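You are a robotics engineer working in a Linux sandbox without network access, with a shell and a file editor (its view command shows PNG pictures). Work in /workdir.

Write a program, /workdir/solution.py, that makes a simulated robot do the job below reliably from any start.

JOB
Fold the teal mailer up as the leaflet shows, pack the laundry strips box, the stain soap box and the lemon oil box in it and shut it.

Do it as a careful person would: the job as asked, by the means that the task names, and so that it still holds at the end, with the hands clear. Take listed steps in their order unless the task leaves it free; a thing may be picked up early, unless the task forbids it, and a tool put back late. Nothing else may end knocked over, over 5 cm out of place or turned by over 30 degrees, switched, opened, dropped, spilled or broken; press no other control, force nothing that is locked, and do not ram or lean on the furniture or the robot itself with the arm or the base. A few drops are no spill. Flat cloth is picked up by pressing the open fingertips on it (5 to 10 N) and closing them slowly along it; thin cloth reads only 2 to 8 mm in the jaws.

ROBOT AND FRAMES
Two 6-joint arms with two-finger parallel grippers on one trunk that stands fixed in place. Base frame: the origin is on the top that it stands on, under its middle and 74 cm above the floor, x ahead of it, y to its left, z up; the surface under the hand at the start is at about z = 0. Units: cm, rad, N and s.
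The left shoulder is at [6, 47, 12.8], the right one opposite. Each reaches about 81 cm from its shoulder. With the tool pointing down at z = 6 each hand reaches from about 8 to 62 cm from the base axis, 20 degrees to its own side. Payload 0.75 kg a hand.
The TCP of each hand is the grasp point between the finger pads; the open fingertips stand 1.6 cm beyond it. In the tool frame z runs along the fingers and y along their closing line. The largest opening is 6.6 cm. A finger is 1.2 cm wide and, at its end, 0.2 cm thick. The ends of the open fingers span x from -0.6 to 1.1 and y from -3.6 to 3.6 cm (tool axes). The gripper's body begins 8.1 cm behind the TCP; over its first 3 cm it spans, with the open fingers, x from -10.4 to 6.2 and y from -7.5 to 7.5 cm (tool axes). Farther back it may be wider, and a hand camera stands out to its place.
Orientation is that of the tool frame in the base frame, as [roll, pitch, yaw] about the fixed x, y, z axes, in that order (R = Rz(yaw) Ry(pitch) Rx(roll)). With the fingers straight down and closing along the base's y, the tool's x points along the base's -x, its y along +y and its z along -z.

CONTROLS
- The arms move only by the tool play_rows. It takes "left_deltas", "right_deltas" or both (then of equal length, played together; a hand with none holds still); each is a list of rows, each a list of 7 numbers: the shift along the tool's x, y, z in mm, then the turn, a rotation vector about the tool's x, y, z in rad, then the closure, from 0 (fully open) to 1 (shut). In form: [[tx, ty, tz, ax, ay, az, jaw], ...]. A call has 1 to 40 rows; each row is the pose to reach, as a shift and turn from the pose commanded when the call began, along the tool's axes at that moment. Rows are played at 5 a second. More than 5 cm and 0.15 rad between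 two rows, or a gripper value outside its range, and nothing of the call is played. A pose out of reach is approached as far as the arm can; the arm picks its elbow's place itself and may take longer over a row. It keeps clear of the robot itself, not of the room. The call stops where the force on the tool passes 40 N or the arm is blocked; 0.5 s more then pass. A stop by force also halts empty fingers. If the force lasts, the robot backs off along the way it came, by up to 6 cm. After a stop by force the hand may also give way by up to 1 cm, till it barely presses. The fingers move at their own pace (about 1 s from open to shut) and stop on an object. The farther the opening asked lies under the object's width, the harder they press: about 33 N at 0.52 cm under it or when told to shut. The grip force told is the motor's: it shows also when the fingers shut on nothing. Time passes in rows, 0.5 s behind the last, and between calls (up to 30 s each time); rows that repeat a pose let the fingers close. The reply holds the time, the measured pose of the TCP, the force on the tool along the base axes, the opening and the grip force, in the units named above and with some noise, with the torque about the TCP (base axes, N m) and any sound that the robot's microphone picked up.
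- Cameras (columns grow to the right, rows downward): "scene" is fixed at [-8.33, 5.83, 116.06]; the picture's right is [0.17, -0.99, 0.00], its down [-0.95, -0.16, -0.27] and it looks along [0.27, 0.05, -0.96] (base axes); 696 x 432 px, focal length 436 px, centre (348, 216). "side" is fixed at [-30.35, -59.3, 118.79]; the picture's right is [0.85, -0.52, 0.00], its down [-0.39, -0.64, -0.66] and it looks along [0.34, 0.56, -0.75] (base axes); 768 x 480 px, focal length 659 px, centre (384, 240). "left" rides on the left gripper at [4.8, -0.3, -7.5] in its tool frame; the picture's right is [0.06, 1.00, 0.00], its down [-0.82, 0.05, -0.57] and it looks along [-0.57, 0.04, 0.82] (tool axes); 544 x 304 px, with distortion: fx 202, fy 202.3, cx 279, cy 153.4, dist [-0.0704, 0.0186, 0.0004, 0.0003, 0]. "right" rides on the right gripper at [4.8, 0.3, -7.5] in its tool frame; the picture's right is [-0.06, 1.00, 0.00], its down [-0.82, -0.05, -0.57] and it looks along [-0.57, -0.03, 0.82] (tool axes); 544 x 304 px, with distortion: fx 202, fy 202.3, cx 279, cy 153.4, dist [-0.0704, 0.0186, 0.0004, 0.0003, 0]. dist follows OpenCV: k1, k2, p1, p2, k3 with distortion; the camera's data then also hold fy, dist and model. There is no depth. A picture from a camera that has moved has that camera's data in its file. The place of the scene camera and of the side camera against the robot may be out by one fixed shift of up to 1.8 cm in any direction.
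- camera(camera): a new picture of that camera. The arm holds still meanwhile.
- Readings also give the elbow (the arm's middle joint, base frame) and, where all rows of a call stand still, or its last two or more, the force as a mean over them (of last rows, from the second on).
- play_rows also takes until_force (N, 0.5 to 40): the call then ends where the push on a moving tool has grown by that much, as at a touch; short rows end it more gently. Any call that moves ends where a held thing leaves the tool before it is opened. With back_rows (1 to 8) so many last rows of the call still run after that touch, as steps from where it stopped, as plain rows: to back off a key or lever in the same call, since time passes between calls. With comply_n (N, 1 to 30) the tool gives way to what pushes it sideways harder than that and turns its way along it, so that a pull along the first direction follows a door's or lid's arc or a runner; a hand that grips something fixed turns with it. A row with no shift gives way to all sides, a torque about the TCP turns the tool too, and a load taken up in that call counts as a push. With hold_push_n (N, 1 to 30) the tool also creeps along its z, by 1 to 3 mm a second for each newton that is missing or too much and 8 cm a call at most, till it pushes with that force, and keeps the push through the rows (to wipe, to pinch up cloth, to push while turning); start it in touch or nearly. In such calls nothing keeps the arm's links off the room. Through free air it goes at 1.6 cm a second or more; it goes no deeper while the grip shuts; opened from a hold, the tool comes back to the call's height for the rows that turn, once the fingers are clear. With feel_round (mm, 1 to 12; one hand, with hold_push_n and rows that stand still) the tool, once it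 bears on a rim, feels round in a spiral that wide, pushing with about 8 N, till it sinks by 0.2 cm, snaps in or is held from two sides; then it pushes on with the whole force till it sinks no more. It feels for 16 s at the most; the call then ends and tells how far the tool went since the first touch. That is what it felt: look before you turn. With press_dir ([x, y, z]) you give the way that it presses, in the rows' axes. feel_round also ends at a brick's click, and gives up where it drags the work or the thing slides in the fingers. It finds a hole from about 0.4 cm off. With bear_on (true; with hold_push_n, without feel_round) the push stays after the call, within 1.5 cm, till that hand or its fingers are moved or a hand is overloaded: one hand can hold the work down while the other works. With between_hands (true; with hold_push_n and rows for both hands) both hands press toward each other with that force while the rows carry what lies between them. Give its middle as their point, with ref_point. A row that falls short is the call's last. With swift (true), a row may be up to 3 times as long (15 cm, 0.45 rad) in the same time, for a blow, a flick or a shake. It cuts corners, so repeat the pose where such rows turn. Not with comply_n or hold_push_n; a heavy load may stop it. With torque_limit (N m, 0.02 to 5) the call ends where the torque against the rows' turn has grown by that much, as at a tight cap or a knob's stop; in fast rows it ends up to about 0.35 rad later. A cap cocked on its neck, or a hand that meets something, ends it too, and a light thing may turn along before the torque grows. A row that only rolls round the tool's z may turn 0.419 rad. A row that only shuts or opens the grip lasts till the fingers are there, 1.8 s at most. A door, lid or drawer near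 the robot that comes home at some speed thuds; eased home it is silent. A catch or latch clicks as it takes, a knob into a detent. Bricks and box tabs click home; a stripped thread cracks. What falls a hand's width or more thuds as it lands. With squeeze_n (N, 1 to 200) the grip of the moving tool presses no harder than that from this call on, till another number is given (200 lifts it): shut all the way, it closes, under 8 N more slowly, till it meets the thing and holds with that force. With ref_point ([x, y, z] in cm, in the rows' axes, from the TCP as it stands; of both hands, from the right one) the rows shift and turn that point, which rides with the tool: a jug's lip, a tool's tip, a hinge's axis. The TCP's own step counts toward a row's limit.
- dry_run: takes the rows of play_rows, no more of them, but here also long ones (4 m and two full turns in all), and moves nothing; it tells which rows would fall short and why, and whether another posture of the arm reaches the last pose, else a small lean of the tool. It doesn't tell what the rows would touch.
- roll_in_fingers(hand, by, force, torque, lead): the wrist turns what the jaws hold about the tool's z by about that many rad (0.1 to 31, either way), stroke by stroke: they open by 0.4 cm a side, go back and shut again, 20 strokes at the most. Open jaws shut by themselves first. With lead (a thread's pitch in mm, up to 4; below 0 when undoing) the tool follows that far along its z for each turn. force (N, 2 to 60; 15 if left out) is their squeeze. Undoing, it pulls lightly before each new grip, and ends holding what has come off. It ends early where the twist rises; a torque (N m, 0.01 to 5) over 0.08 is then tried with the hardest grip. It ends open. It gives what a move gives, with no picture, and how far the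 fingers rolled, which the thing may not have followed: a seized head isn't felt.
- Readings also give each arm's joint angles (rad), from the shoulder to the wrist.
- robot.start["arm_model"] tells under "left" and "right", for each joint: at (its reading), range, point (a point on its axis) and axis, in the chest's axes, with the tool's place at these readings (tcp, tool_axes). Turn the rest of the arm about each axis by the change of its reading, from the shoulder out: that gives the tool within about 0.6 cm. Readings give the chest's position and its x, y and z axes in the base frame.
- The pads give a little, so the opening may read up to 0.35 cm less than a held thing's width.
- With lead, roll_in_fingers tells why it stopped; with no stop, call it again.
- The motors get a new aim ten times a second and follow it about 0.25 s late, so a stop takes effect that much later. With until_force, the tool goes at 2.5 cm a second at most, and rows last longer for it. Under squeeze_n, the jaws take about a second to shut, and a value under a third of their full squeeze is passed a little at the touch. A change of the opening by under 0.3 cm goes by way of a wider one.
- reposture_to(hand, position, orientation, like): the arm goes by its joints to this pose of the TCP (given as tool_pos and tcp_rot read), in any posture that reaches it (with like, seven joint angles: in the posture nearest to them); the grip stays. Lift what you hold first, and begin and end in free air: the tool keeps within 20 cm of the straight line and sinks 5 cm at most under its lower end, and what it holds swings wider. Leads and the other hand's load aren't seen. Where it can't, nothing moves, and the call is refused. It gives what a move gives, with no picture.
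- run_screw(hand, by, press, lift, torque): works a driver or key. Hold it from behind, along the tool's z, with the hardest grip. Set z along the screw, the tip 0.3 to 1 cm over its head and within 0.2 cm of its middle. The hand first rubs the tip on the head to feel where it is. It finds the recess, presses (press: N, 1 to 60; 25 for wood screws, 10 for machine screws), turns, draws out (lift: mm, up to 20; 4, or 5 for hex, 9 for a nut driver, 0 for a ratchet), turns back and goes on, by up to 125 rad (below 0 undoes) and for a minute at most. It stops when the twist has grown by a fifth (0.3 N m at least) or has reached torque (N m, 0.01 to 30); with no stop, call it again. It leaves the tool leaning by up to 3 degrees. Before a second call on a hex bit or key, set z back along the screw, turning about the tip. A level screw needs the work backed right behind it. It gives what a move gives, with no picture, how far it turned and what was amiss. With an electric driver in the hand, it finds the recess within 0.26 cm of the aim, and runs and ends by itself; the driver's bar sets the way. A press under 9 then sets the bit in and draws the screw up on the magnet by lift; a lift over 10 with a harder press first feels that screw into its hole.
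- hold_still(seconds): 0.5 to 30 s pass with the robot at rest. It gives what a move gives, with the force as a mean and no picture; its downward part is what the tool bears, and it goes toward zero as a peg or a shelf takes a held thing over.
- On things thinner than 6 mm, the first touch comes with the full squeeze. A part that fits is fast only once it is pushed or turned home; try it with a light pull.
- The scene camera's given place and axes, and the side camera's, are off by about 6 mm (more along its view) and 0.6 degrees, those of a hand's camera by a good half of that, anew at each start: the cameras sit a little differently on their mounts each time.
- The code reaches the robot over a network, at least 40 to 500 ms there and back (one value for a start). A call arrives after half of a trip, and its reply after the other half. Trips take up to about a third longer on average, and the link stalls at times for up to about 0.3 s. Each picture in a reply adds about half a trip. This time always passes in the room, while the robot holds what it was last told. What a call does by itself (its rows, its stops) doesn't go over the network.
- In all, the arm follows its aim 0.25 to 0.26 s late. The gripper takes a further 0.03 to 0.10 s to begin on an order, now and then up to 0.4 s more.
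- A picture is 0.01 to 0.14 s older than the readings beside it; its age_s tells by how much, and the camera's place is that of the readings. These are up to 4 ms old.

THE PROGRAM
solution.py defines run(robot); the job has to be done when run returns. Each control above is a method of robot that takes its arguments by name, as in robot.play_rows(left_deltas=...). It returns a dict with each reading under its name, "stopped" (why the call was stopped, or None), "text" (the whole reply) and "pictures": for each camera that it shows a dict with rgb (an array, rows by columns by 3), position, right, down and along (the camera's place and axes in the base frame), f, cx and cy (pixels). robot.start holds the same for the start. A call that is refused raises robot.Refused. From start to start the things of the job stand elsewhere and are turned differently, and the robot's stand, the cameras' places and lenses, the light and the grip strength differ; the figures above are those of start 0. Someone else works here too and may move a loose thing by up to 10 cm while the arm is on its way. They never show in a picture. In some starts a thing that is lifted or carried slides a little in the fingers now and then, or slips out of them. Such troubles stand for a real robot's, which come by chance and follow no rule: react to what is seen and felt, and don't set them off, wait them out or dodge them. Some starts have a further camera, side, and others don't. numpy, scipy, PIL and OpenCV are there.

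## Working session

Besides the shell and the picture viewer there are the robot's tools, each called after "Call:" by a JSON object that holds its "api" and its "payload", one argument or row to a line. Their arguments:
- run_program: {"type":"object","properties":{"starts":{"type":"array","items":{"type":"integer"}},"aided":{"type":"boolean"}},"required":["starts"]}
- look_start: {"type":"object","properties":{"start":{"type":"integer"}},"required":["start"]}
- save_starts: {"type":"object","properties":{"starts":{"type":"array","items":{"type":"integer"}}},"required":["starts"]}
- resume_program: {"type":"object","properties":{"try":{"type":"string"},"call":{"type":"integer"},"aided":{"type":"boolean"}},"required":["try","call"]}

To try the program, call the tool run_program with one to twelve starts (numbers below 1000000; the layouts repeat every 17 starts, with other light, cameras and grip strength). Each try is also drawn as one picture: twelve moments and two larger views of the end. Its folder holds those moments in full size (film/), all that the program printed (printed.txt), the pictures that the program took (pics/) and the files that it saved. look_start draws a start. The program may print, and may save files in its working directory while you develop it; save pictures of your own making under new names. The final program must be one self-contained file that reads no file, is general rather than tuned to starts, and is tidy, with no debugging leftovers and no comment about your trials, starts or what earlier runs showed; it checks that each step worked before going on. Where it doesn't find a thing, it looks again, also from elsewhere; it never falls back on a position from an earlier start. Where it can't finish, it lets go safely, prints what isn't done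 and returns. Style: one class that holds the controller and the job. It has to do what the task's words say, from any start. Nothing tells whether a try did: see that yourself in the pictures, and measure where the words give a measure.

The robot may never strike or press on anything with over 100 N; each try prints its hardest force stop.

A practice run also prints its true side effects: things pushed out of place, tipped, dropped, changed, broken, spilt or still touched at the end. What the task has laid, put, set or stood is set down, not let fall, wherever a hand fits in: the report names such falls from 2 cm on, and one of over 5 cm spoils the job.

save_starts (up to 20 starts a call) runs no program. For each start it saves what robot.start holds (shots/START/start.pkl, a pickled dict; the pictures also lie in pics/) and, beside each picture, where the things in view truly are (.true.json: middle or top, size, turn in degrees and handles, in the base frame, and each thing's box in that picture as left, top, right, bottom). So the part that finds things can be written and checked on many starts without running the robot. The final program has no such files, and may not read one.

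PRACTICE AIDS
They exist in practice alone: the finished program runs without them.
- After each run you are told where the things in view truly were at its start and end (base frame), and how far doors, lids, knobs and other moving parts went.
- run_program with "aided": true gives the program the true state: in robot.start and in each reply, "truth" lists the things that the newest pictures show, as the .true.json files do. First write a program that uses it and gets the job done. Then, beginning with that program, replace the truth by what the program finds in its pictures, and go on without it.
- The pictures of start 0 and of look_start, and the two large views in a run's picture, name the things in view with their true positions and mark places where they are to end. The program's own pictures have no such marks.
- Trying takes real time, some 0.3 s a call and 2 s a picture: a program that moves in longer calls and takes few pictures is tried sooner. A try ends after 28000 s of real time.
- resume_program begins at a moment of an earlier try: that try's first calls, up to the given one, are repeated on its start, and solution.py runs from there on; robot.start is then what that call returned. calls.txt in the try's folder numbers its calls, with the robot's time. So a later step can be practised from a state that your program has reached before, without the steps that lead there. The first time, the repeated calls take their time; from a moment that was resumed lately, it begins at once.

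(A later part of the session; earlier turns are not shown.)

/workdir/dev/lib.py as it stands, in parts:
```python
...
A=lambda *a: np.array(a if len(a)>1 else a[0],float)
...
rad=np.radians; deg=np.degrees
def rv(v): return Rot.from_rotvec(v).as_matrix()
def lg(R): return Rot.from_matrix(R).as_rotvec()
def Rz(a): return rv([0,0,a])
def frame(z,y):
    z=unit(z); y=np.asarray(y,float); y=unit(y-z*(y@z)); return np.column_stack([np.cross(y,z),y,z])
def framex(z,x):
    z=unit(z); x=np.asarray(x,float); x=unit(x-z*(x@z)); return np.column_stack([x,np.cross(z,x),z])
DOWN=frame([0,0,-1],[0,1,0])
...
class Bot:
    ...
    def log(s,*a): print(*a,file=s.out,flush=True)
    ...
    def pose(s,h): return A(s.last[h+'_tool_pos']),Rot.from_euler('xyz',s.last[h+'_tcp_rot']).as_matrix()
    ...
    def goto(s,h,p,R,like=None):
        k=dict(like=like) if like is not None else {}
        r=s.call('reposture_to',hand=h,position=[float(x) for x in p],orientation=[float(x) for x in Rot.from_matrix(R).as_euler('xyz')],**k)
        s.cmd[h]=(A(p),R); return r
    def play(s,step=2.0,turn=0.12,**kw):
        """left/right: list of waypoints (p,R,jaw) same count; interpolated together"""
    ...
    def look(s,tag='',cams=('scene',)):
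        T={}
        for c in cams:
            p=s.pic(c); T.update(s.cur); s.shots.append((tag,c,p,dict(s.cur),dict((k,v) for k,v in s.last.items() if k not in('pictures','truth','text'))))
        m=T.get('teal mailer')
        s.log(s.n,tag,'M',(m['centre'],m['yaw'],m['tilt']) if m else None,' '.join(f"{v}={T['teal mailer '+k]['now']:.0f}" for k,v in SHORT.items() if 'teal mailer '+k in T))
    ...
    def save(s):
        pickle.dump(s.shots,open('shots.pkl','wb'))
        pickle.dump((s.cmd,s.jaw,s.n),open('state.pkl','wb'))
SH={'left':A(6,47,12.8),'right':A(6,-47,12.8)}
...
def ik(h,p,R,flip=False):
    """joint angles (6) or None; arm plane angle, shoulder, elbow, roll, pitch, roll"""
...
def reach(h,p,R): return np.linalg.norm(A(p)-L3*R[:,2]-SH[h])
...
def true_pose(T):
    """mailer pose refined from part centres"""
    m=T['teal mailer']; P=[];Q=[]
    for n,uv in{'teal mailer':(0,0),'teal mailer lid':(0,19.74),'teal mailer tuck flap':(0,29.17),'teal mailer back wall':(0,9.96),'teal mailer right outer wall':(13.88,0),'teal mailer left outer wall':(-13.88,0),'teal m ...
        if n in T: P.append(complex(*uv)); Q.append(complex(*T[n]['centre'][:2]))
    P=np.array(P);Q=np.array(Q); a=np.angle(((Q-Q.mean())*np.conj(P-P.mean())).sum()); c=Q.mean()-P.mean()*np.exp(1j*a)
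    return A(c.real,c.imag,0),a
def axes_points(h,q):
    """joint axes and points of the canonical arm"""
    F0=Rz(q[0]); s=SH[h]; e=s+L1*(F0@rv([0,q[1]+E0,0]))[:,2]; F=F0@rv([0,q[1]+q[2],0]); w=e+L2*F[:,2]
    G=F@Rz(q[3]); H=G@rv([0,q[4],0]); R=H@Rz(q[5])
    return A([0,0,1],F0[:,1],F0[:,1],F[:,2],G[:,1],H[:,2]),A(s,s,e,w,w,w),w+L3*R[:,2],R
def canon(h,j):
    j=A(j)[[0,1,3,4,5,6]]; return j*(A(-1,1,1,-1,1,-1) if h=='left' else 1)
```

```bash
cd /workdir; cat dev/vis.py; cat dev/view.py; cat dev/exp.py; cat solution.py
```

```text
from lib import *
from scipy.ndimage import map_coordinates
MID=0.15
def _half(pts): return pts+[(-u,v) for u,v in pts[::-1]]
def _panels():
    P={}
    def add(n,par,piv,ax,pts): P[n]=(par,A(*piv,MID),A(*ax,0),A([(u,v,MID) for u,v in pts]))
    add('base',None,(0,0),(1,0),_half([(10.33,-6.4),(10.33,6.4)]))
    add('F','base',(0,-6.4),(-1,0),_half([(0.01,-12.3),(0.7,-12.6),(1.0,-13.3),(10,-13.3),(10,-6.4)]))
    add('B','base',(0,6.4),(1,0),_half([(10,6.4),(10,13.5)]))
    add('Lid','B',(0,13.5),(1,0),_half([(9.2,13.5),(9.2,25.97)]))
    add('Tk','Lid',(0,25.97),(1,0),_half([(8.65,25.97),(8.65,30.4),(8.4,31.4),(7.7,32.1),(6.65,32.4)]))
    ear=[(10,6.75),(15.4,6.75),(15.75,7.1),(15.75,11.7),(13.45,12.95),(10,13.2)]
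    wing=[(9.2,13.9),(10.6,14.35),(11.45,14.8),(12.7,15.8),(13.8,17.1),(14.7,18.4),(15.2,19.2),(15.2,23.2),(9.2,25.3)]
    for s,n in((1,'R'),(-1,'L')):
        m=lambda pts,t=1:[(s*u,t*v) for u,v in pts][::s*t]
        add(n+'o','base',(s*10.33,0),(0,-s),m([(10.33,-6.45),(17.42,-6.45),(17.42,6.45),(10.33,6.45)]))
        add(n+'t',n+'o',(s*17.42,0),(0,-s),m([(17.42,-6.1),(18.09,-6.1),(18.09,6.1),(17.42,6.1)]))
        add(n+'i',n+'t',(s*18.09,0),(0,-s),m([(18.09,-6.05),(24.8,-5.75),(24.8,5.75),(18.09,6.05)]))
        add('e'+n+'F','F',(s*10,0),(0,-s),m(ear,-1)); add('e'+n+'B','B',(s*10,0),(0,-s),m(ear))
        add('w'+n,'Lid',(s*9.2,0),(0,-s),m(wing))
    return P
PAN=_panels()
def frames(ang):
    F={}
    for n,(par,piv,ax,pts) in PAN.items():
        if par is None: F[n]=(np.eye(3),np.zeros(3)); continue
        R0,t0=F[par]; R=rv(ax*rad(ang.get(n,0))); F[n]=(R0@R,t0+R0@(piv-R@piv))
    return F
def teal(rgb):
    x=cv2.GaussianBlur(rgb.astype(np.float32),(0,0),0.6); return ((x[...,1]+x[...,2])/2-x[...,0])/(x[...,1]+12),x.max(2)
def flat_edges(step=0.6):
    X=[];N=[]
    polys=[p[3][:,:2].astype(np.float32) for p in PAN.values()]
    for pts in polys:
        for a,b in zip(pts,np.roll(pts,-1,0)):
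            L=np.linalg.norm(b-a); d=(b-a)/L; n=A(d[1],-d[0]); k=max(1,int(L/step))
            for t in(np.arange(k)+.5)/k:
                x=a+(b-a)*t
                if all(cv2.pointPolygonTest(q,tuple(map(float,x+n*e)),False)<0 for q in polys for e in(0.1,0.5,0.9)): X.append([*x,0.3]); N.append([*n,0])
    return A(X),A(N)
EX,EN=flat_edges()
def find_edges(p,T,X,N,rng):
    """nearest teal->not teal step along the normal"""
    t,br=T; d=X-p['position']; z=d@p['along']; ok=(z>1)&(np.linalg.norm(d,axis=1)<z*2.1)
    z0=np.where(ok,1,np.nan); uv=proj(p,X); tang=proj(p,X+0.05*np.cross([0,0,1],N))-uv; n=np.stack([tang[:,1],-tang[:,0]],1); n/=np.linalg.norm(n,axis=1)[:,None]
    n*=np.sign(((proj(p,X+0.05*N)-uv)*n).sum(1))[:,None]
    s=np.arange(-rng-3,rng+3.01,0.5); G=uv[:,None]+n[:,None]*s[None,:,None]-0.5
    v=map_coordinates(t,[G[...,1],G[...,0]],order=1,cval=np.nan); w=map_coordinates(br,[G[...,1],G[...,0]],order=1,cval=np.nan)
    inner,outer=v[:,:-12],v[:,12:]; c=(v[:,5:-7]-v[:,7:-5])
    good=(inner>0.33)&(outer<0.12)&(w[:,12:]>0.75*w[:,:-12])&(w[:,12:]>55)
    c=np.where(good,c,-1); c[~np.isfinite(c)]=-1; k=np.argmax(c*(1-0.3*np.abs(s[6:-6])/rng),1); i=np.arange(len(X))
    ok&=c[i,k]>0.04
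    mid=(inner[i,k]+outer[i,k])/2; seg=v[i[:,None],k[:,None]+np.arange(13)]
    pos=s[k]+0.5*(np.clip((seg-outer[i,k][:,None])/(inner[i,k]-outer[i,k])[:,None],0,1)[:,1:-1].sum(1)+0.5)
    return ok,uv+n*pos[:,None],n
def moved(p,x):
    q=dict(p); R=rv(x[3:]); q['position']=p['position']+x[:3]
    for k in('right','down','along'): q[k]=R@p[k]
    return q
from scipy.optimize import least_squares
def fit_cam(p,c,a,x=None,ranges=(25,16,10,6,4,3)):
    T=teal(p['rgb']); X=c+EX@Rz(a).T; N=EN@Rz(a).T; x=np.zeros(6) if x is None else x
    for rng in ranges:
        ok,m,n=find_edges(moved(p,x),T,X,N,rng)
        f=lambda x:np.r_[((proj(moved(p,x),X[ok])-m[ok])*n[ok]).sum(1),x/A(2,2,2,.1,.1,.1)*(1 if rng<7 else 4)]
        r=least_squares(f,x,loss='cauchy',f_scale=max(0.5,rng/6)); x=r.x
    return x,ok.sum(),np.median(np.abs(r.fun[:-6])),np.sqrt(np.diag(np.linalg.inv(r.jac.T@r.jac)))*0.5,(X[ok],m[ok],n[ok])
def draw(p,c,a,ang={},im=None,k=1,col=(255,0,255)):
    im=cv2.resize(p['rgb'][:,:,::-1],None,fx=k,fy=k) if im is None else im
    for n,(R,t) in frames(ang).items():
        pts=PAN[n][3]; X=np.concatenate([np.linspace(u,v,6) for u,v in zip(pts,np.roll(pts,-1,0))]); X=c+(X@R.T+t)@Rz(a).T
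        d=X-p['position']; ok=np.linalg.norm(d,axis=1)<2.1*(d@p['along']); uv=(proj(p,X)*k-.5).round().astype(int)
        for i in range(len(X)-1):
            if ok[i] and ok[i+1]: cv2.line(im,tuple(uv[i].tolist()),tuple(uv[i+1].tolist()),col,1)
    return im
import sys,pickle,glob,os,numpy as np,cv2
def latest(): return sorted(glob.glob('/workdir/runs/*'),key=os.path.getmtime)[-1]
def crop(p,c,size,out):
    d=np.array(c,float)-p['position']; z=d@p['along']; u=p['cx']+p['f']*(d@p['right'])/z; v=p['cy']+p['f']*(d@p['down'])/z
    r=size/2*p['f']/z; k=out[0]/(2*r)
    M=np.array([[k,0,out[0]/2-k*u],[0,k,out[1]/2-k*v]])
    return cv2.warpAffine(p['rgb'],M,out,flags=cv2.INTER_CUBIC)
if __name__=='__main__':
    import argparse
    ap=argparse.ArgumentParser(); ap.add_argument('-r',default=None); ap.add_argument('-s',type=float,default=70); ap.add_argument('-c',default=None); ap.add_argument('-n',type=int,default=3); ap.add_argument('-w',type=int,default=440); ap.add_argument('-i',default=None); ap.add_argument('-k',default=None); ap.add_argument('-q',action='store_true')
    a=ap.parse_args(); d=latest() if a.r is None else glob.glob(f'/workdir/runs/{int(a.r):03d}_*')[0]
    if not a.q: print(d); print(open(d+'/log.txt').read())
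    S=pickle.load(open(d+'/shots.pkl','rb')); out=(a.w,int(a.w*0.7)); T=[]; c=[20,10,3]
    if a.k: S=[s for s in S if s[1] in a.k.split(',')]
    if a.i: S=eval('S['+a.i+']') if ':' in a.i else [S[int(i)] for i in a.i.split(',')]
    for tag,cam,p,tr,last in S:
        if 'teal mailer' in tr: c=np.array(tr['teal mailer']['centre'])+[3,0,4]
        if a.c: c=eval(a.c)
        if cam in('scene','side'): im=crop(p,c,a.s,out)
        else:
            im=p['rgb'][::-1,::-1]; w=int(im.shape[0]/0.7); x=(im.shape[1]-w)//2; im=cv2.resize(im[:,x:x+w],out,interpolation=cv2.INTER_CUBIC)
        im=(255*(im[:,:,::-1]/255.)**0.75).astype(np.uint8).copy(); cv2.putText(im,f'{tag} {cam}',(4,16),0,0.55,(0,0,255),2); T.append(im)
    while len(T)%a.n: T.append(T[0]*0)
    cv2.imwrite('/workdir/tmp/v.png',np.vstack([np.hstack(T[i:i+a.n]) for i in range(0,len(T),a.n)]))
from lib import *
def go(b):
    rng=np.random.default_rng(2); D=[]
    for h in('left','right'):
        if h=='right': b.goto('left',A(30,36,25),DOWN)
        n=0
        for it in range(3000):
            if n>=12: break
            p=A(rng.uniform(14,42),rng.uniform(-15,36),rng.uniform(9,20))
            z=lean(rng.uniform(0,360),rng.uniform(0,60)); R=framex(z,A(*rng.normal(size=2),0))
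            q=ik(h,p,R)
            if q is None or reach(h,p,R)>58 or abs(q[5])>2.3 or abs(q[3])>1.5 or q[4]>2.0 or q[4]<0.3: continue
            if (p-20*z)[0]<10 or (p-20*z)[0]>45 or (h=='left' and p[1]<0): continue
            try:
                b.move(h,b.cmd[h][0]+A(0,0,max(0,16-b.cmd[h][0][2])))
                b.goto(h,p+A(0,0,6),R)
            except Exception as e: continue
            n+=1; rec=lambda tag: D.append((h,tag,ik(h,*b.cmd[h]),canon(h,b.last[h+'_joint angles']),b.cmd[h],b.pose(h),A(b.last[h+'_force']),A(b.last[h+'_wrist_torque'])))
            rec('goto')
            for k in range(7):
                s=rng.choice([0.5,2,3]); 
                b.move(h,p+rng.uniform(-s,s,3)*A(1,1,0.7),R@rv(rng.normal(size=3)*0.02*s),step=rng.choice([0.5,2])); rec('move')
            b.call('hold_still',seconds=2); rec('wait')
    pickle.dump(D,open('servo.pkl','wb'))
import sys, traceback
sys.path.insert(0,'/workdir/dev')
def run(robot):
    import lib, exp
    b=lib.Bot(robot)
    try: exp.go(b)
    except Exception: b.log(traceback.format_exc())
    b.save()
```

View /workdir/start0/pics/000_scene.png

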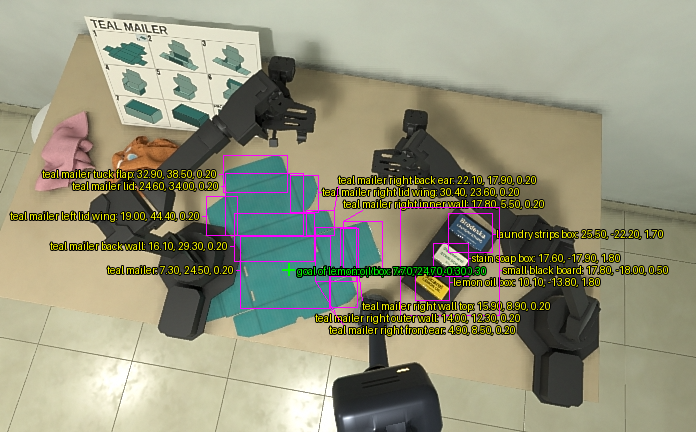

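```bash
cd /workdir; cat tmp/cal3.py; cat tmp/sv2.py; ls pics start0 start0/pics; cat runs/005_start2/calls.txt | head -20; python -c "
import json
t=json.load(open('shots/2/pics/000_scene.true.json'))
for x in (t if isinstance(t,list) else t['things']): print(x)
" | cut -c1-420
```

```text
import sys; sys.path.insert(0,'dev')
from vis import *
exec(open('tmp/cal2.py').read().split("for h in")[0].split("from vis import *")[1])
for h in('left','right'):
    rows=[d for d in D if d[0]==h and d[4]>80]; M=[];Y=[];JJ=[];G=[];Q=[]
    for cam,p,l,x,n,e,obs in rows:
        q=canon(h,l[h+'_joint angles']); ax,pt,P,R=axes_points(h,q)
        P0=A(l[h+'_tool_pos']); dP=p['position']+x[:3]+rv(x[3:])@(P0-p['position'])-P0
        J=np.vstack([np.cross(ax,P-pt).T,ax.T*20]); g=grav(ax,pt,P,R)
        C=np.zeros((6,6)); C[:3,:3]=R; C[3:,3:]=R*20; C[:3,3:]=np.cross(R.T,P0-p['position']).T
        M.append(np.hstack([J*0.03,C*A(.3,.3,.5,.006,.006,.006)])); Y.append(np.r_[dP,x[3:]*20]); JJ.append(J); G.append(g); Q.append(q)
    M=np.vstack(M);Y=np.concatenate(Y); w=np.linalg.solve(M.T@M/0.01+np.eye(M.shape[1]),M.T@Y/0.01); r=(Y-M@w).reshape(-1,6)
    for i in np.argsort([q[0] for q in Q]):
        print(h[0],'res',r[i,:3],'dq',np.round(deg(np.linalg.solve(JJ[i],r[i])),1),'q',np.round(Q[i],1),'g',np.round(G[i][3:],1))
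exec(open('tmp/sv.py').read().split("img=")[0])
S=D
for j in range(6):
    X=[];Y=[];X2=[];Y2=[]
    for a,b in zip(S,S[1:]):
        if b[2] is None or b[1]=='goto': continue
        h=b[0]; q=b[3]; ax,pt,P,R=axes_points(h,q); tau=np.cross(ax,(P-pt)/100)@b[6]+ax@b[7]; g=grav(q,h)[j]
        X.append([1,deg(q[j]-b[2][j]),g]); Y.append(tau[j])
        dq=q[j]-a[3][j]
        if b[1]=='move' and abs(dq)>0.008: X2.append([np.sign(dq),g,np.sign(dq)*abs(g)]); Y2.append(deg(q[j]-b[2][j]))
    X=A(X);Y=A(Y); w=np.linalg.lstsq(X,Y,rcond=None)[0]
    X2=A(X2);Y2=A(Y2); w2=np.linalg.solve(X2.T@X2+0.1*np.eye(3),X2.T@Y2)
    print(j,'tau',np.round(w,3),'rms',np.std(Y-X@w).round(3),np.std(Y).round(3),'err',np.round(w2,3),np.std(Y2-X2@w2).round(3),'g range',X[:,2].min().round(2),X[:,2].max().round(2))
pics:

start0:
pics

start0/pics:
000_left.json
000_left.png
000_right.json
000_right.png
000_scene.json
000_scene.png
000_side.json
000_side.png
1 1.4 s play_rows
2 4.3 s play_rows
3 5.5 s play_rows
4 6.7 s play_rows
5 10.5 s play_rows
6 12.0 s play_rows
7 12.1 s camera
8 14.1 s reposture_to
9 16.5 s reposture_to
10 16.5 s camera
11 18.5 s play_rows
12 18.6 s camera
13 22.0 s play_rows
14 22.1 s camera
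15 23.9 s play_rows
16 23.9 s camera
17 25.3 s play_rows
18 25.4 s camera
{'name': 'teal mailer', 'centre': [10.8, 20.3, 0.2], 'size': [20.6, 12.8, 0.3], 'yaw': -111.0, 'tilt': 0, 'foot_top_z': [0.0, 0.3], 'box': [309, 222, 409, 297]}
{'name': 'laundry strips box', 'centre': [27.7, -22.1, 1.7], 'size': [10.0, 5.4, 1.6], 'yaw': -76.0, 'tilt': 0, 'foot_top_z': [0.9, 2.5], 'box': [502, 150, 552, 186]}
{'name': 'teal mailer inside', 'top': [11.2, 20.2, 0.3], 'size': [16.2, 10.1], 'yaw': -111.0}
{'name': 'stain soap box', 'centre': [18.9, -24.3, 1.8], 'size': [7.8, 4.8, 1.7], 'yaw': -76.0, 'tilt': 0, 'foot_top_z': [0.9, 2.6], 'box': [523, 186, 564, 218]}
{'name': 'lemon oil box', 'centre': [10.7, -26.4, 1.8], 'size': [8.2, 3.6, 1.7], 'yaw': -76.0, 'tilt': 0, 'foot_top_z': [0.9, 2.6], 'box': [540, 221, 581, 249]}
{'name': 'teal mailer tuck flap', 'centre': [38.0, 9.8, 0.2], 'handles': [[40.3, 8.9, 0.2]], 'moves': 'turns', 'axis': [-0.36, -0.93, 0.0], 'pivot': [35.0, 10.9, 0.2], 'now': -0.0, 'shut_open': [90.0, 0.0], 'box': [351, 128, 424, 165]}
{'name': 'teal mailer lid', 'centre': [29.2, 13.2, 0.2], 'moves': 'turns', 'axis': [-0.36, -0.93, 0.0], 'pivot': [23.4, 15.5, 0.2], 'now': -0.0, 'shut_open': [90.0, 0.0], 'box': [335, 148, 422, 214]}
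{'name': 'teal mailer right lid wing', 'centre': [25.0, 2.1, 0.2], 'handles': [[25.2, -0.9, 0.2]], 'moves': 'turns', 'axis': [-0.93, 0.36, 0.0], 'pivot': [25.8, 4.7, 0.2], 'now': 0.0, 'shut_open': [90.0, 0.0], 'box': [411, 169, 445, 213]}
{'name': 'teal mailer left lid wing', 'centre': [33.6, 24.2, 0.2], 'handles': [[35.8, 26.3, 0.2]], 'moves': 'turns', 'axis': [0.93, -0.36, 0.0], 'pivot': [32.4, 21.8, 0.2], 'now': 0.0, 'shut_open': [90.0, 0.0], 'box': [325, 150, 348, 194]}
{'name': 'teal mailer back wall', 'centre': [20.1, 16.7, 0.2], 'moves': 'turns', 'axis': [-0.36, -0.93, 0.0], 'pivot': [16.8, 18.0, 0.2], 'now': -0.0, 'shut_open': [90.0, 0.0], 'box': [324, 194, 414, 243]}
{'name': 'small black board', 'centre': [19.2, -24.3, 0.5], 'size': [14.0, 26.0, 0.9], 'yaw': -76.0, 'tilt': 0, 'foot_top_z': [0.0, 0.9], 'box': [491, 144, 593, 264]}
{'name': 'teal mailer right back ear', 'centre': [15.3, 4.8, 0.2], 'handles': [[14.1, 2.8, 0.2]], 'moves': 'turns', 'axis': [-0.93, 0.36, 0.0], 'pivot': [16.6, 7.4, 0.2], 'now': 0.0, 'shut_open': [90.0, 0.0], 'box': [408, 216, 437, 248]}
{'name': 'teal mailer left back ear', 'centre': [24.6, 28.8, 0.2], 'handles': [[25.1, 31.1, 0.2]], 'moves': 'turns', 'axis': [0.93, -0.36, 0.0], 'pivot': [23.8, 26.0, 0.2], 'now': 0.0, 'shut_open': [90.0, 0.0], 'box': [302, 194, 332, 221]}
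{'name': 'teal mailer right outer wall', 'centre': [5.8, 7.4, 0.2], 'moves': 'turns', 'axis': [-0.93, 0.36, 0.0], 'pivot': [7.1, 10.7, 0.2], 'now': 0.0, 'shut_open': [90.0, 0.0], 'box': [396, 244, 439, 306]}
{'name': 'teal mailer left outer wall', 'centre': [15.9, 33.3, 0.2], 'moves': 'turns', 'axis': [0.93, -0.36, 0.0], 'pivot': [14.6, 30.0, 0.2], 'now': 0.0, 'shut_open': [90.0, 0.0], 'box': [280, 216, 323, 275]}
{'name': 'teal mailer right wall top', 'centre': [4.4, 3.8, 0.2], 'moves': 'turns', 'axis': [-0.93, 0.36, 0.0], 'pivot': [4.5, 4.1, 0.2], 'now': 0.0, 'shut_open': [90.0, 0.0], 'box': [427, 252, 441, 305]}
```

```bash
cd /workdir; cat tmp/sv.py | head -30; cat tmp/cal2.py; python tmp/sv2.py; python - <<'E'
import cv2
im=cv2.imread('start0/pics/000_side.png'); print(im.shape)
import pickle
s=pickle.load(open('shots/2/start.pkl','rb')); print(s.keys()); print(s['text'][:1500]); print(s['arm_model']['left'])
E
```

```text
import sys; sys.path.insert(0,'dev')
from lib import *
from view import latest
d=latest(); print(d,open(d+'/log.txt').read()); D=pickle.load(open(d+'/servo.pkl','rb'))
def grav(q,h):
    ax,pt,P,R=axes_points(h,q)
    ms=[(0.8,(pt[1]+pt[2])/2,2),(0.7,(pt[2]+pt[3])/2,3),(0.9,P-R[:,2]*12-R[:,0]*0.8,6)]
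    return A([sum(m*9.81*ax[j]@np.cross(c-pt[j],[0,0,-1])/100 for m,c,k in ms if j<k) for j in range(6)])
img=np.full((600,1500,3),255,np.uint8)
for hi,h in enumerate(('left','right')):
    S=[x for x in D if x[0]==h]
    for j in range(6):
        X=[];Y=[]
        for a,b in zip(S,S[1:]):
            if b[1]=='move' and b[2] is not None:
                dq=b[3][j]-a[3][j]; e=b[3][j]-b[2][j]; g=grav(b[2],h)[j]
                cv2.circle(img,(int(j*250+125+np.clip(deg(dq)*20,-120,120)),int(hi*300+150-deg(e)*80)),2,(int(np.clip(abs(g)*30,0,255)),0,200),-1)
                if abs(dq)>0.008: X.append([1,np.sign(dq),g,np.sign(dq)*abs(g)]); Y.append(e)
        X=A(X);Y=deg(Y); w=np.linalg.solve(X.T@X+0.01*np.eye(4),X.T@Y); print(h,j,len(Y),w,'rms',np.std(Y-X@w).round(3))
        cv2.line(img,(j*250,hi*300+150),(j*250+240,hi*300+150),(0,0,0)); cv2.line(img,(j*250+125,hi*300),(j*250+125,hi*300+290),(0,0,0))
    print('wait',deg(np.abs([b[3]-a[3] for a,b in zip(S,S[1:]) if b[1]=='wait'])).mean(0))
cv2.imwrite('tmp/a.png',img)
import sys; sys.path.insert(0,'dev')
from vis import *
D=pickle.load(open('tmp/cal.pkl','rb'))
def grav(ax,pt,P,R):
    ms=[(0.8,(pt[1]+pt[2])/2,2),(0.7,(pt[2]+pt[3])/2,3),(0.9,P-R[:,2]*12-R[:,0]*0.8,6)]
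    return A([sum(m*9.81*ax[j]@np.cross(c-pt[j],[0,0,-1])/100 for m,c,k in ms if j<k) for j in range(6)])
for h in('left','right'):
    rows=[d for d in D if d[0]==h and d[4]>80]
    for model in('off','base','base+flex','base+flex+tilt'):
        M=[];Y=[]
        for cam,p,l,x,n,e,obs in rows:
            q=canon(h,l[h+'_joint angles']); ax,pt,P,R=axes_points(h,q)
            P0=A(l[h+'_tool_pos']); dP=p['position']+x[:3]+rv(x[3:])@(P0-p['position'])-P0
            J=np.vstack([np.cross(ax,P-pt).T,ax.T*20]); g=grav(ax,pt,P,R)
            C=np.zeros((6,6)); C[:3,:3]=R; C[3:,3:]=R*20; C[:3,3:]=np.cross(R.T,P0-p['position']).T
            cols=[J*0.03,C*A(.3,.3,.5,.006,.006,.006)]
            if 'base' in model: cols.append(np.eye(6)[:,:3]*1)
            if 'flex' in model: cols.append(J*g*0.01)
            if 'tilt' in model: cols.append(np.vstack([np.cross(np.eye(3),P-pt[0]).T,np.eye(3)*20])[:,:2]*0.01)
            M.append(np.hstack(cols)); Y.append(np.r_[dP,x[3:]*20])
        M=np.vstack(M);Y=np.concatenate(Y); w=np.linalg.solve(M.T@M/0.01+np.eye(M.shape[1]),M.T@Y/0.01); r=(Y-M@w).reshape(-1,6)
        print(h,model,'rms pos',np.sqrt((r[:,:3]**2).mean(0)),'rot',deg(np.sqrt((r[:,3:]**2).mean(0))/20),'max',np.abs(r[:,:3]).max().round(2))
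        print('    off',deg(w[:6]*.03),'cam',w[6:9]*A(.3,.3,.5),deg(w[9:12]*.006),'base',w[12:15],'flex',deg(w[15:21]*.01),'tilt',deg(w[21:]*.01))
/workdir/runs/010_start2 
0 tau [-0.03  0.36  0.  ] rms 0.322 0.329 err [-0.14  0.    0.  ] 0.133 g range 0.0 0.0
1 tau [ 0.09 -0.05  0.01] rms 0.424 0.426 err [-0.11  0.15 -0.1 ] 0.151 g range 1.45 8.61
2 tau [ 0.84  1.9  -0.51] rms 0.603 1.19 err [-0.13  0.14 -0.11] 0.246 g range 3.0 4.01
3 tau [0.   0.02 0.09] rms 0.118 0.12 err [-0.2   0.57 -0.22] 0.14 g range -0.36 0.5
4 tau [-0.15 -0.9   0.03] rms 0.758 0.819 err [-0.29  0.48  0.21] 0.22 g range -0.43 0.35
5 tau [ 0.    0.02 -0.03] rms 0.022 0.022 err [-0.17  0.72 -0.52] 0.196 g range -0.06 0.03
(480, 768, 3)
dict_keys(['stopped', 'text', 'time_s', 'left_tool_pos', 'left_tcp_rot', 'left_force', 'left_wrist_torque', 'left_grip_width', 'left_gripper_force', 'left_joint angles', 'left_elbow', 'right_tool_pos', 'right_tcp_rot', 'right_force', 'right_wrist_torque', 'right_grip_width', 'right_gripper_force', 'right_joint angles', 'right_elbow', 'chest position', 'chest axes', 'pictures', 'arm_model'])
time_s: 0.0
left_tool_pos: [34.13, 8.64, 23.71]
left_tcp_rot: [3.13, -0.01, 3.136]
left_force: [-0.2, -0.4, 0.4]
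left_wrist_torque: [-0.04, 0.02, 0.02]
left_grip_width: 6.61
left_gripper_force: 0.1
left_joint angles: [0.937, 0.459, 0.0, 0.89, 0.002, 1.81, 0.932]
left_elbow: [16.88, 31.89, 37.2]
right_tool_pos: [29.06, -20.07, 26.91]
right_tcp_rot: [-3.131, -0.009, -3.138]
right_force: [-0.5, -0.5, -0.3]
right_wrist_torque: [0.01, -0.03, 0.01]
right_grip_width: 6.62
right_gripper_force: 0.0
right_joint angles: [0.862, 0.002, 0.0, 1.431, 0.0, 1.723, 0.859]
right_elbow: [9.95, -42.36, 42.75]
chest position: [-0.0, -0.01, 12.8]
chest axes: [[1.0, 0.0, 0.0], [0.0, 1.0, 0.0], [0.0, 0.0, 1.0]]
{'at': [0.93777, 0.45902, 0.0, 0.88925, 0.00105, 1.80991, 0.93218], 'range': [[-3.05433, 3.05433], [-1.81514, 1.22173], [0.0, 0.0], [0.03491, 3.10669], [-3.05433, 3.05433], [-1.8326, 2.19911], [-3.05433, 3.05433]], 'point': [[6.0, 47.0, -4.8], [6.0, 47.0, 0.0], [6.0, 47.0, 0.0], [17.02, 31.98, 24.26], [28.56, 16.25, 28.67], [34.33, 8.39, 30.88], [34.22, 8.52, 20.41]], 'axis': [[0.0, 0.0, -1.0], [0.8063, 0.5915, 0.0], [0.0, 0.0, 0.0], [0.8063, 0.5915, 0.0], [-0.577, 0.7864, -0.2206], [0.8064, 0.5914, -0.001], [0.0107, -0.0129, 0.9999]], 'slides': [False, False, False, False, False, False, False], 'tcp': [34.12, 8.64, 10.91], 'tool_axes': [[-0.9999, 0.005, 0.01], [0.0051, 0.9999, 0.0128], [-0.0099, 0.0129, -0.9999]]}
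```

```bash
cd /workdir; cat > dev/ctl.py <<'E'
from lib import *
OFF={'left':rad([1.0,0.4,-1.15,-0.83,3.0,0.33]),'right':rad([1.02,0.36,-0.55,-2.06,-0.79,0.6])}
TIP=A(0,0,1.6); UP=A(0,0,1)
def grav(q,h):
    ax,pt,P,R=axes_points(h,q)
    ms=[(0.8,(pt[1]+pt[2])/2,2),(0.7,(pt[2]+pt[3])/2,3),(0.9,P-R[:,2]*12-R[:,0]*0.8,6)]
    return A([sum(m*9.81*ax[j]@np.cross(c-pt[j],[0,0,-1])/100 for m,c,k in ms if j<k) for j in range(6)])
FA=rad([.14,.11,.13,.2,.29,.17]); FB=rad([0,.15,.14,.57,.48,.72]); FC=rad([0,.10,.11,.2,0,.3])
def jw(w): return float(np.clip(1-w/6.6,0,1))
class C(Bot):
    """poses are (tip between the fingers, R) in the true frame"""
    def __init__(s,robot):
        super().__init__(robot); s.aim={}; s.fs={}; s.q={}
        for h in('left','right'):
            s.aim[h]=s.now(h); s.fs[h]=np.zeros(6); s.q[h]=s.qt(h)
    def qt(s,h): return canon(h,s.last[h+'_joint angles'])+OFF[h]
    def now(s,h):
        p,R=s.pose(h); q=ik(h,p,R); q0=canon(h,s.last[h+'_joint angles'])
        if q is None or np.abs(q-q0).max()>0.05: q=q0
        _,_,P,R=axes_points(h,q+OFF[h]); return P+R@TIP,R
    def motor(s,h,P,R,F=None):
        q=ik(h,P-R@TIP,R)
        if q is None: raise ValueError(f'{h} cannot reach {P} {reach(h,P-R@TIP,R):.1f}')
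        dq=(q-s.q[h]+np.pi)%(2*np.pi)-np.pi; s.fs[h]=np.clip(s.fs[h]+dq/0.003,-1,1); s.q[h]=q; g=grav(q,h)
        c=q-OFF[h]-FB*g+s.fs[h]*(FA+FC*np.abs(g))
        if F is not None:
            ax,pt,_,_=axes_points(h,q); c=c+np.cross(ax,(P-pt)/100)@F*A(1/300,1/300,1/300,1/100,1/100,1/80)
        _,_,p,Rr=axes_points(h,c); return p,Rr
    def go(s,h,P,R,w=None):
        if w is not None and abs(jw(w)-s.jaw[h])>0.01: s.jaws(h,w)
        s.aim[h]=(A(P),R); return s.goto(h,*s.motor(h,A(P),R))
    def jaws(s,h,w,**kw): return Bot.play(s,**{h:[(None,None,jw(w))]*2},**kw)
    def path(s,h,pts,step=1.5,turn=0.09,F=None,**kw):
        """pts: (P,R,width) with None for unchanged"""
        a=(*s.aim[h],s.jaw[h]); rows=[]
        for w in pts:
            b=(a[0] if w[0] is None else A(w[0]),a[1] if len(w)<2 or w[1] is None else w[1],a[2] if len(w)<3 or w[2] is None else jw(w[2]))
            d=lg(a[1].T@b[1]); n=max(1,int(np.ceil(max(np.linalg.norm(b[0]-a[0])/step,np.linalg.norm(d)/turn)-1e-6)))
            for j in range(1,n+1): rows.append((*s.motor(h,a[0]+(b[0]-a[0])*j/n,a[1]@rv(d*j/n),F),a[2]+(b[2]-a[2])*j/n))
            a=b
        s.aim[h]=a[:2]; r=Bot.play(s,step=4.5,turn=0.14,**{h:rows},**kw)
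        if r.get('stopped'): s.aim[h]=s.now(h)
        return r
    def to(s,h,P=None,R=None,w=None,**kw): return s.path(h,[(P,R,w)],**kw)
    def by(s,h,d,**kw): return s.to(h,s.aim[h][0]+A(d),**kw)
    def frame_m(s):
        c,a=true_pose(s.T) if getattr(s,'flat',False) else (A(*s.T['teal mailer']['centre'][:2],0),rad(s.T['teal mailer']['yaw']))
        s.c,s.M=c,Rz(a)
    def W(s,*p): return s.c+s.M@A(*p)
    def ts(s,h,tag=''):
        P,R=s.now(h); a,Ra=s.aim[h]; L=lambda v:s.M.T@v
        s.log(f'{s.n} {tag} {h[0]} uvz',L(P-s.c),'err',L(P-a),'r',np.round(deg(L(lg(R@Ra.T))),1),'F',np.round(L(A(s.last[h+'_force'])),0),'w',s.last[h+'_grip_width'])
    def ori(s,h,P,z,y=None,x=None,prefer=None):
        """tool along z (mailer frame), closing line along +-y, whichever the wrist likes"""
        best=None
        for sg in(1,-1):
            R=s.M@(frame(z,sg*A(y)) if y is not None else framex(z,sg*A(x))); q=ik(h,P-R@TIP,R)
            if q is None: continue
            cost=abs(q[5]) if prefer is None else -R[:,0]@(s.M@A(prefer))
            if best is None or cost<best[0]: best=(cost,R)
        if best is None: raise ValueError(f'{h} cannot reach {P}')
        return best[1]
    def park(s,h):
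        s.go(h,A(30,38 if h=='left' else -25,24),DOWN)
E
cat > solution.py <<'E'
import sys, traceback
sys.path.insert(0,'/workdir/dev')
def run(robot):
    import ctl, exp
    b=ctl.C(robot)
    try: exp.go(b)
    except Exception: b.log(traceback.format_exc())
    b.save()
E
cat > dev/exp.py <<'E'
from ctl import *
def go(b):
    b.look('start'); b.flat=True; b.frame_m(); b.flat=False; W=b.W
    L,Rr='left','right'
    b.go(L,W(-4,-17,14),b.ori(L,W(-4,-17,14),(0,1,-1),y=(0,1,1)),6.6)
    # hold with the right hand, open fingers along u
    P=W(0,3,0.3); R=b.ori(Rr,P,(-0.25,-0.55,-1),y=(1,0,0)); 
    R=b.ori(Rr,P,(-0.6,-0.35,-1),y=(0.35,-0.6,0))
    b.go(Rr,P+6*UP,R,0); b.to(Rr,P+1*UP); b.ts(Rr,'above'); b.to(Rr,P,F=A(0,0,-10),step=0.4); b.ts(Rr,'hold')
    R=b.aim[L][1]; low=R[:,1]*(-1 if R[2,1]>0 else 1); w=3.0
    tp=lambda u,r,th,R=R,low=low: W(u,-6.4-r*np.cos(rad(th)),0.15+r*np.sin(rad(th)))-low*(w/2)
    u=-2.2
    b.to(L,tp(u,8.2,0)+1.5*UP,w=w); b.ts(L,'above'); b.to(L,tp(u,8.2,0),F=A(0,0,-3),step=0.4); b.ts(L,'table'); b.look('a',('scene','left'))
    b.to(L,tp(u,6.3,0),F=A(0,0,-3),step=0.4); b.ts(L,'poke'); b.look('b',('scene','left'))
    for th in(10,20,30,40):
        b.path(L,[(tp(u,6.2,th-5),),(tp(u,6.2,th),)],step=0.4); b.ts(L,f'{th}'); b.look(f'{th}',('scene','left'))
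E
```

```text
(no output)
```

Call:
{"api": "resume_program", "payload": {
  "try": "005_start2",
  "call": 7,
  "aided": true
}}

```text
start 2: the program ran to its end; ended at 15 s after 2 calls; force stops 0; side effects: none; picture: runs/011_start2/film.png
truly, at the start (base frame, cm): teal mailer middle [10.8, 20.3, 0.2], turned -111.0 degrees; laundry strips box middle [27.7, -22.1, 1.7], turned -76.0 degrees; teal mailer inside top [11.2, 20.2, 0.3], turned -111.0 degrees; stain soap box middle [18.9, -24.3, 1.8], turned -76.0 degrees; lemon oil box middle [10.7, -26.4, 1.8], turned -76.0 degrees; teal mailer tuck flap middle [38.0, 9.8, 0.2], turned to -0.0 degrees (shut 90.0, open 0.0); teal mailer lid middle [29.2, 13.2, 0.2], turned to -0.0 degrees (shut 90.0, open 0.0); teal mailer right lid wing middle [25.0, 2.1, 0.2], turned to 0.0 degrees (shut 90.0, open 0.0); teal mailer left lid wing middle [33.6, 24.2, 0.2], turned to 0.0 degrees (shut 90.0, open 0.0); teal mailer back wall middle [20.1, 16.7, 0.2], turned to -0.0 degrees (shut 90.0, open 0.0); small black board middle [19.2, -24.3, 0.5], turned -76.0 degrees; teal mailer right back ear middle [15.3, 4.8, 0.2], turned to 0.0 degrees (shut 90.0, open 0.0); teal mailer left back ear middle [24.6, 28.8, 0.2], turned to 0.0 degrees (shut 90.0, open 0.0); teal mailer right outer wall middle [5.8, 7.4, 0.2], turned to 0.0 degrees (shut 90.0, open 0.0); teal mailer left outer wall middle [15.9, 33.3, 0.2], turned to 0.0 degrees (shut 90.0, open 0.0); teal mailer right wall top middle [4.4, 3.8, 0.2], turned to 0.0 degrees (shut 90.0, open 0.0)
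truly, at the end (base frame, cm): teal mailer middle [24.2, 15.4, 0.2], turned -104.0 degrees; laundry strips box middle [27.7, -22.1, 1.7], turned -76.0 degrees; teal mailer inside top [24.6, 15.3, 0.3], turned -104.0 degrees; stain soap box middle [18.9, -24.3, 1.8], turned -76.0 degrees; lemon oil box middle [10.7, -26.4, 1.8], turned -76.0 degrees; teal mailer front wall middle [14.6, 17.9, 0.2], turned to 0.0 degrees (shut 90.0, open 0.0); teal mailer left front ear middle [17.9, 30.3, 0.2], turned to 0.0 degrees (shut 90.0, open 0.0); teal mailer right front ear middle [11.4, 5.4, 0.2], turned to 0.0 degrees (shut 90.0, open 0.0); teal mailer left outer wall middle [27.6, 28.9, 0.2], turned to -0.0 degrees (shut 90.0, open 0.0); teal mailer left wall top middle [28.6, 32.6, 0.2], turned to 0.0 degrees (shut 90.0, open 0.0); small black board middle [19.2, -24.3, 0.5], turned -76.0 degrees; teal mailer left inner wall middle [29.6, 36.3, 0.2], turned to 0.0 degrees (shut 90.0, open 0.0); teal mailer right outer wall middle [20.7, 1.9, 0.2], turned to 0.0 degrees (shut 90.0, open 0.0); teal mailer back wall middle [33.8, 12.9, 0.2], turned to -0.0 degrees (shut 90.0, open 0.0); teal mailer right wall top middle [19.7, -1.8, 0.2], turned to 0.0 degrees (shut 90.0, open 0.0); teal mailer left back ear middle [36.9, 25.4, 0.2], turned to 0.1 degrees (shut 90.0, open 0.0)
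truly, parts that move: teal mailer tuck flap turns from 90 (shut) to 0 (open) degrees: -0 at the start, -0 to -0 on the way, 0 at the end; teal mailer lid turns from 90 (shut) to 0 (open) degrees: -0 at the start, -0 to -0 on the way, 0 at the end; teal mailer right lid wing turns from 90 (shut) to 0 (open) degrees: 0 at the start, 0 to 0.1 on the way, 0.1 at the end; teal mailer left lid wing turns from 90 (shut) to 0 (open) degrees: 0 at the start, 0 to 0.2 on the way, 0.2 at the end; teal mailer back wall turns from 90 (shut) to 0 (open) degrees: -0 at the start, -0 to -0 on the way, -0 at the end; teal mailer right back ear turns from 90 (shut) to 0 (open) degrees: 0 at the start, 0 to 0.1 on the way, 0.1 at the end; teal mailer left back ear turns from 90 (shut) to 0 (open) degrees: 0 at the start, 0 to 0.1 on the way, 0.1 at the end; teal mailer right outer wall turns from 90 (shut) to 0 (open) degrees: 0 at the start, 0 to 0 on the way, 0 at the end
```

```bash
cd /workdir; python dev/view.py -s 50 -n 4 -w 380 -i 1:13
```

```text
/workdir/runs/011_start2
1 start M ([24.2, 15.4, 0.2], -104.0, 0) Ro=0 Lt=0 Lo=-0 F=0 B=-0 Lid=0 Tk=0 eRB=0 eLB=0 wR=0 wL=0
Traceback (most recent call last):
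  File "solution.py", line 6, in run
    try: exp.go(b)
         ~~~~~~^^^
  File "/workdir/dev/exp.py", line 7, in go
    P=W(0,3,0.3); R=b.ori(Rr,P,(-0.25,-0.55,-1),y=(1,0,0));
                    ~~~~~^^^^^^^^^^^^^^^^^^^^^^^^^^^^^^^^^
  File "/workdir/dev/ctl.py", line 61, in ori
    if best is None: raise ValueError(f'{h} cannot reach {P}')
                     ^^^^^^^^^^^^^^^^^^^^^^^^^^^^^^^^^^^^^^^^^
ValueError: right cannot reach [27.08 14.64  0.3 ]

Traceback (most recent call last):
  File "/workdir/dev/view.py", line 24, in <module>
    cv2.imwrite('/workdir/tmp/v.png',np.vstack([np.hstack(T[i:i+a.n]) for i in range(0,len(T),a.n)]))
                                     ~~~~~~~~~^^^^^^^^^^^^^^^^^^^^^^^^^^^^^^^^^^^^^^^^^^^^^^^^^^^^^^
ValueError: need at least one array to concatenate
```

View /workdir/tmp/v.png

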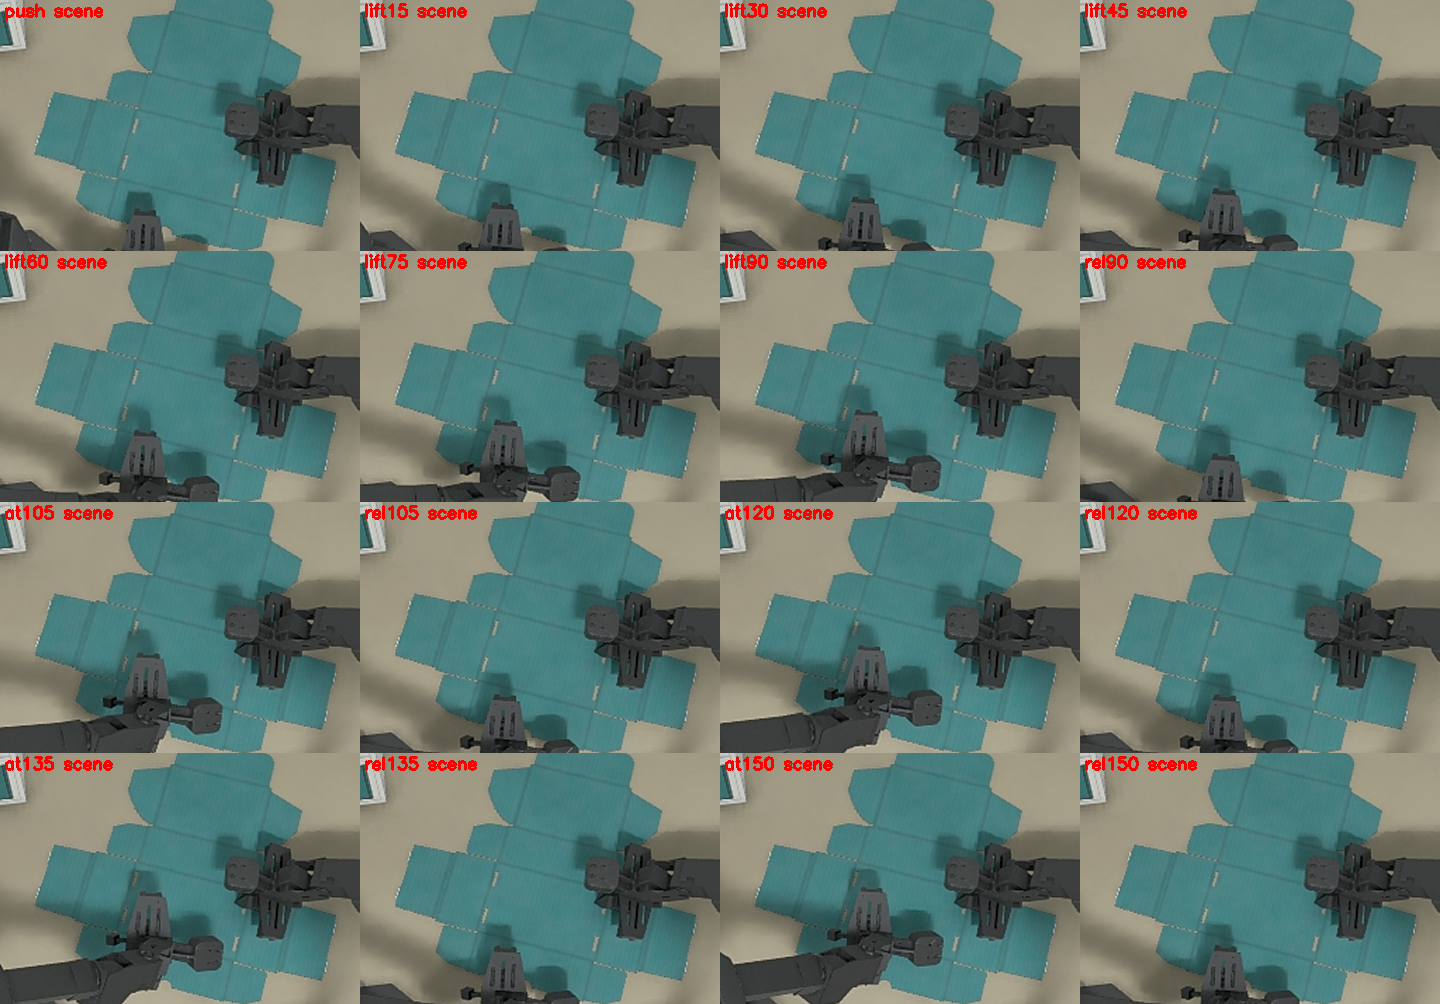

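```bash
cd /workdir; cat > dev/fake.py <<'E'
"""kinematics-only stand-in: checks reach, joint ranges and hand clearance of dev/exp.py"""
import sys,os,pickle,traceback; sys.path.insert(0,'/workdir/dev')
from lib import *
import ctl,exp
def hull(p,R):
    P=[(0,0,1.6,.4),(0,0,-3,2.2),(0,0,-6,3),(0,4,-10,3),(0,-4,-10,3),(-7,0,-10,3.3),(4,0,-9.5,2.5),(0,0,-14,4),(0,0,-20,4)]
    return A([p+R@A(x[:3]) for x in P]),A([x[3] for x in P])
class Fake:
    def __init__(s,d):
        s.start=pickle.load(open(d,'rb')); s.l={k:v for k,v in s.start.items() if k not in('pictures',)}; s.n=0
        s.p={h:(A(s.l[h+'_tool_pos']),Rot.from_euler('xyz',s.l[h+'_tcp_rot']).as_matrix()) for h in SH}; s.warn={}
    def set(s,h,p,R):
        q=ik(h,p,R); s.p[h]=(p,R)
        if q is None: print('call',s.n,h,'unreachable',p); return
        if abs(q[3])>2.6 or abs(q[5])>2.9 or not .2<q[4]<2.15 or q[1]>1.2 or q[2]<0.3: s.warn[s.n,h,'q']=np.round(q,2)
        j=q*(A(-1,1,1,-1,1,-1) if h=='left' else 1); s.l[h+'_joint angles']=[j[0],j[1],0,*j[2:]]; s.l[h+'_tool_pos']=p; s.l[h+'_tcp_rot']=Rot.from_matrix(R).as_euler('xyz')
        (a,ra),(b,rb)=hull(*s.p['left']),hull(*s.p['right']); d=(np.linalg.norm(a[:,None]-b,axis=2)-ra[:,None]-rb).min()
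        if d<2: s.warn[s.n,'clear']=min(round(d,1),s.warn.get((s.n,'clear'),9))
        a,ra=hull(p,R); z=(a[1:,2]-ra[1:]).min()
        if z<0.3: s.warn[s.n,h,'table']=round(z,1)
    def reposture_to(s,hand,position,orientation,**k): s.n+=1; s.set(hand,A(position),Rot.from_euler('xyz',orientation).as_matrix()); return dict(s.l)
    def play_rows(s,**k):
        s.n+=1; p0=dict(s.p)
        for h in SH:
            for r in k.get(h+'_deltas',[]): s.set(h,p0[h][0]+p0[h][1]@A(r[:3])/10,p0[h][1]@rv(r[3:6])); s.l[h+'_grip_width']=6.6*(1-r[6])
        return dict(s.l)
    def hold_still(s,**k): s.n+=1; return dict(s.l)
    def camera(s,camera): s.n+=1; return dict(truth=s.l.get('truth'),pictures={camera:None})
if __name__=='__main__':
    os.chdir('/workdir/tmp'); f=Fake(sys.argv[1] if len(sys.argv)>1 else 'fake.pkl'); b=ctl.C(f)
    try: exp.go(b)
    except Exception: print(traceback.format_exc()[-600:])
    print('calls',f.n); [print(k,v) for k,v in f.warn.items()]
E
python - <<'E'
import pickle
S=pickle.load(open('/workdir/runs/011_start2/shots.pkl','rb')); tag,c,p,T,l=S[0]; l['truth']=list(T.values()); pickle.dump(l,open('/workdir/tmp/fake.pkl','wb'))
E
sed -i 's/P=W(0,3,0.3); R=b.ori(Rr,P,(-0.25,-0.55,-1),y=(1,0,0)); /P=W(1.5,3,0.3)/' dev/exp.py; sed -i 's/u=-2.2/u=1.8/' dev/exp.py; python dev/fake.py
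```

```text
calls 25
```

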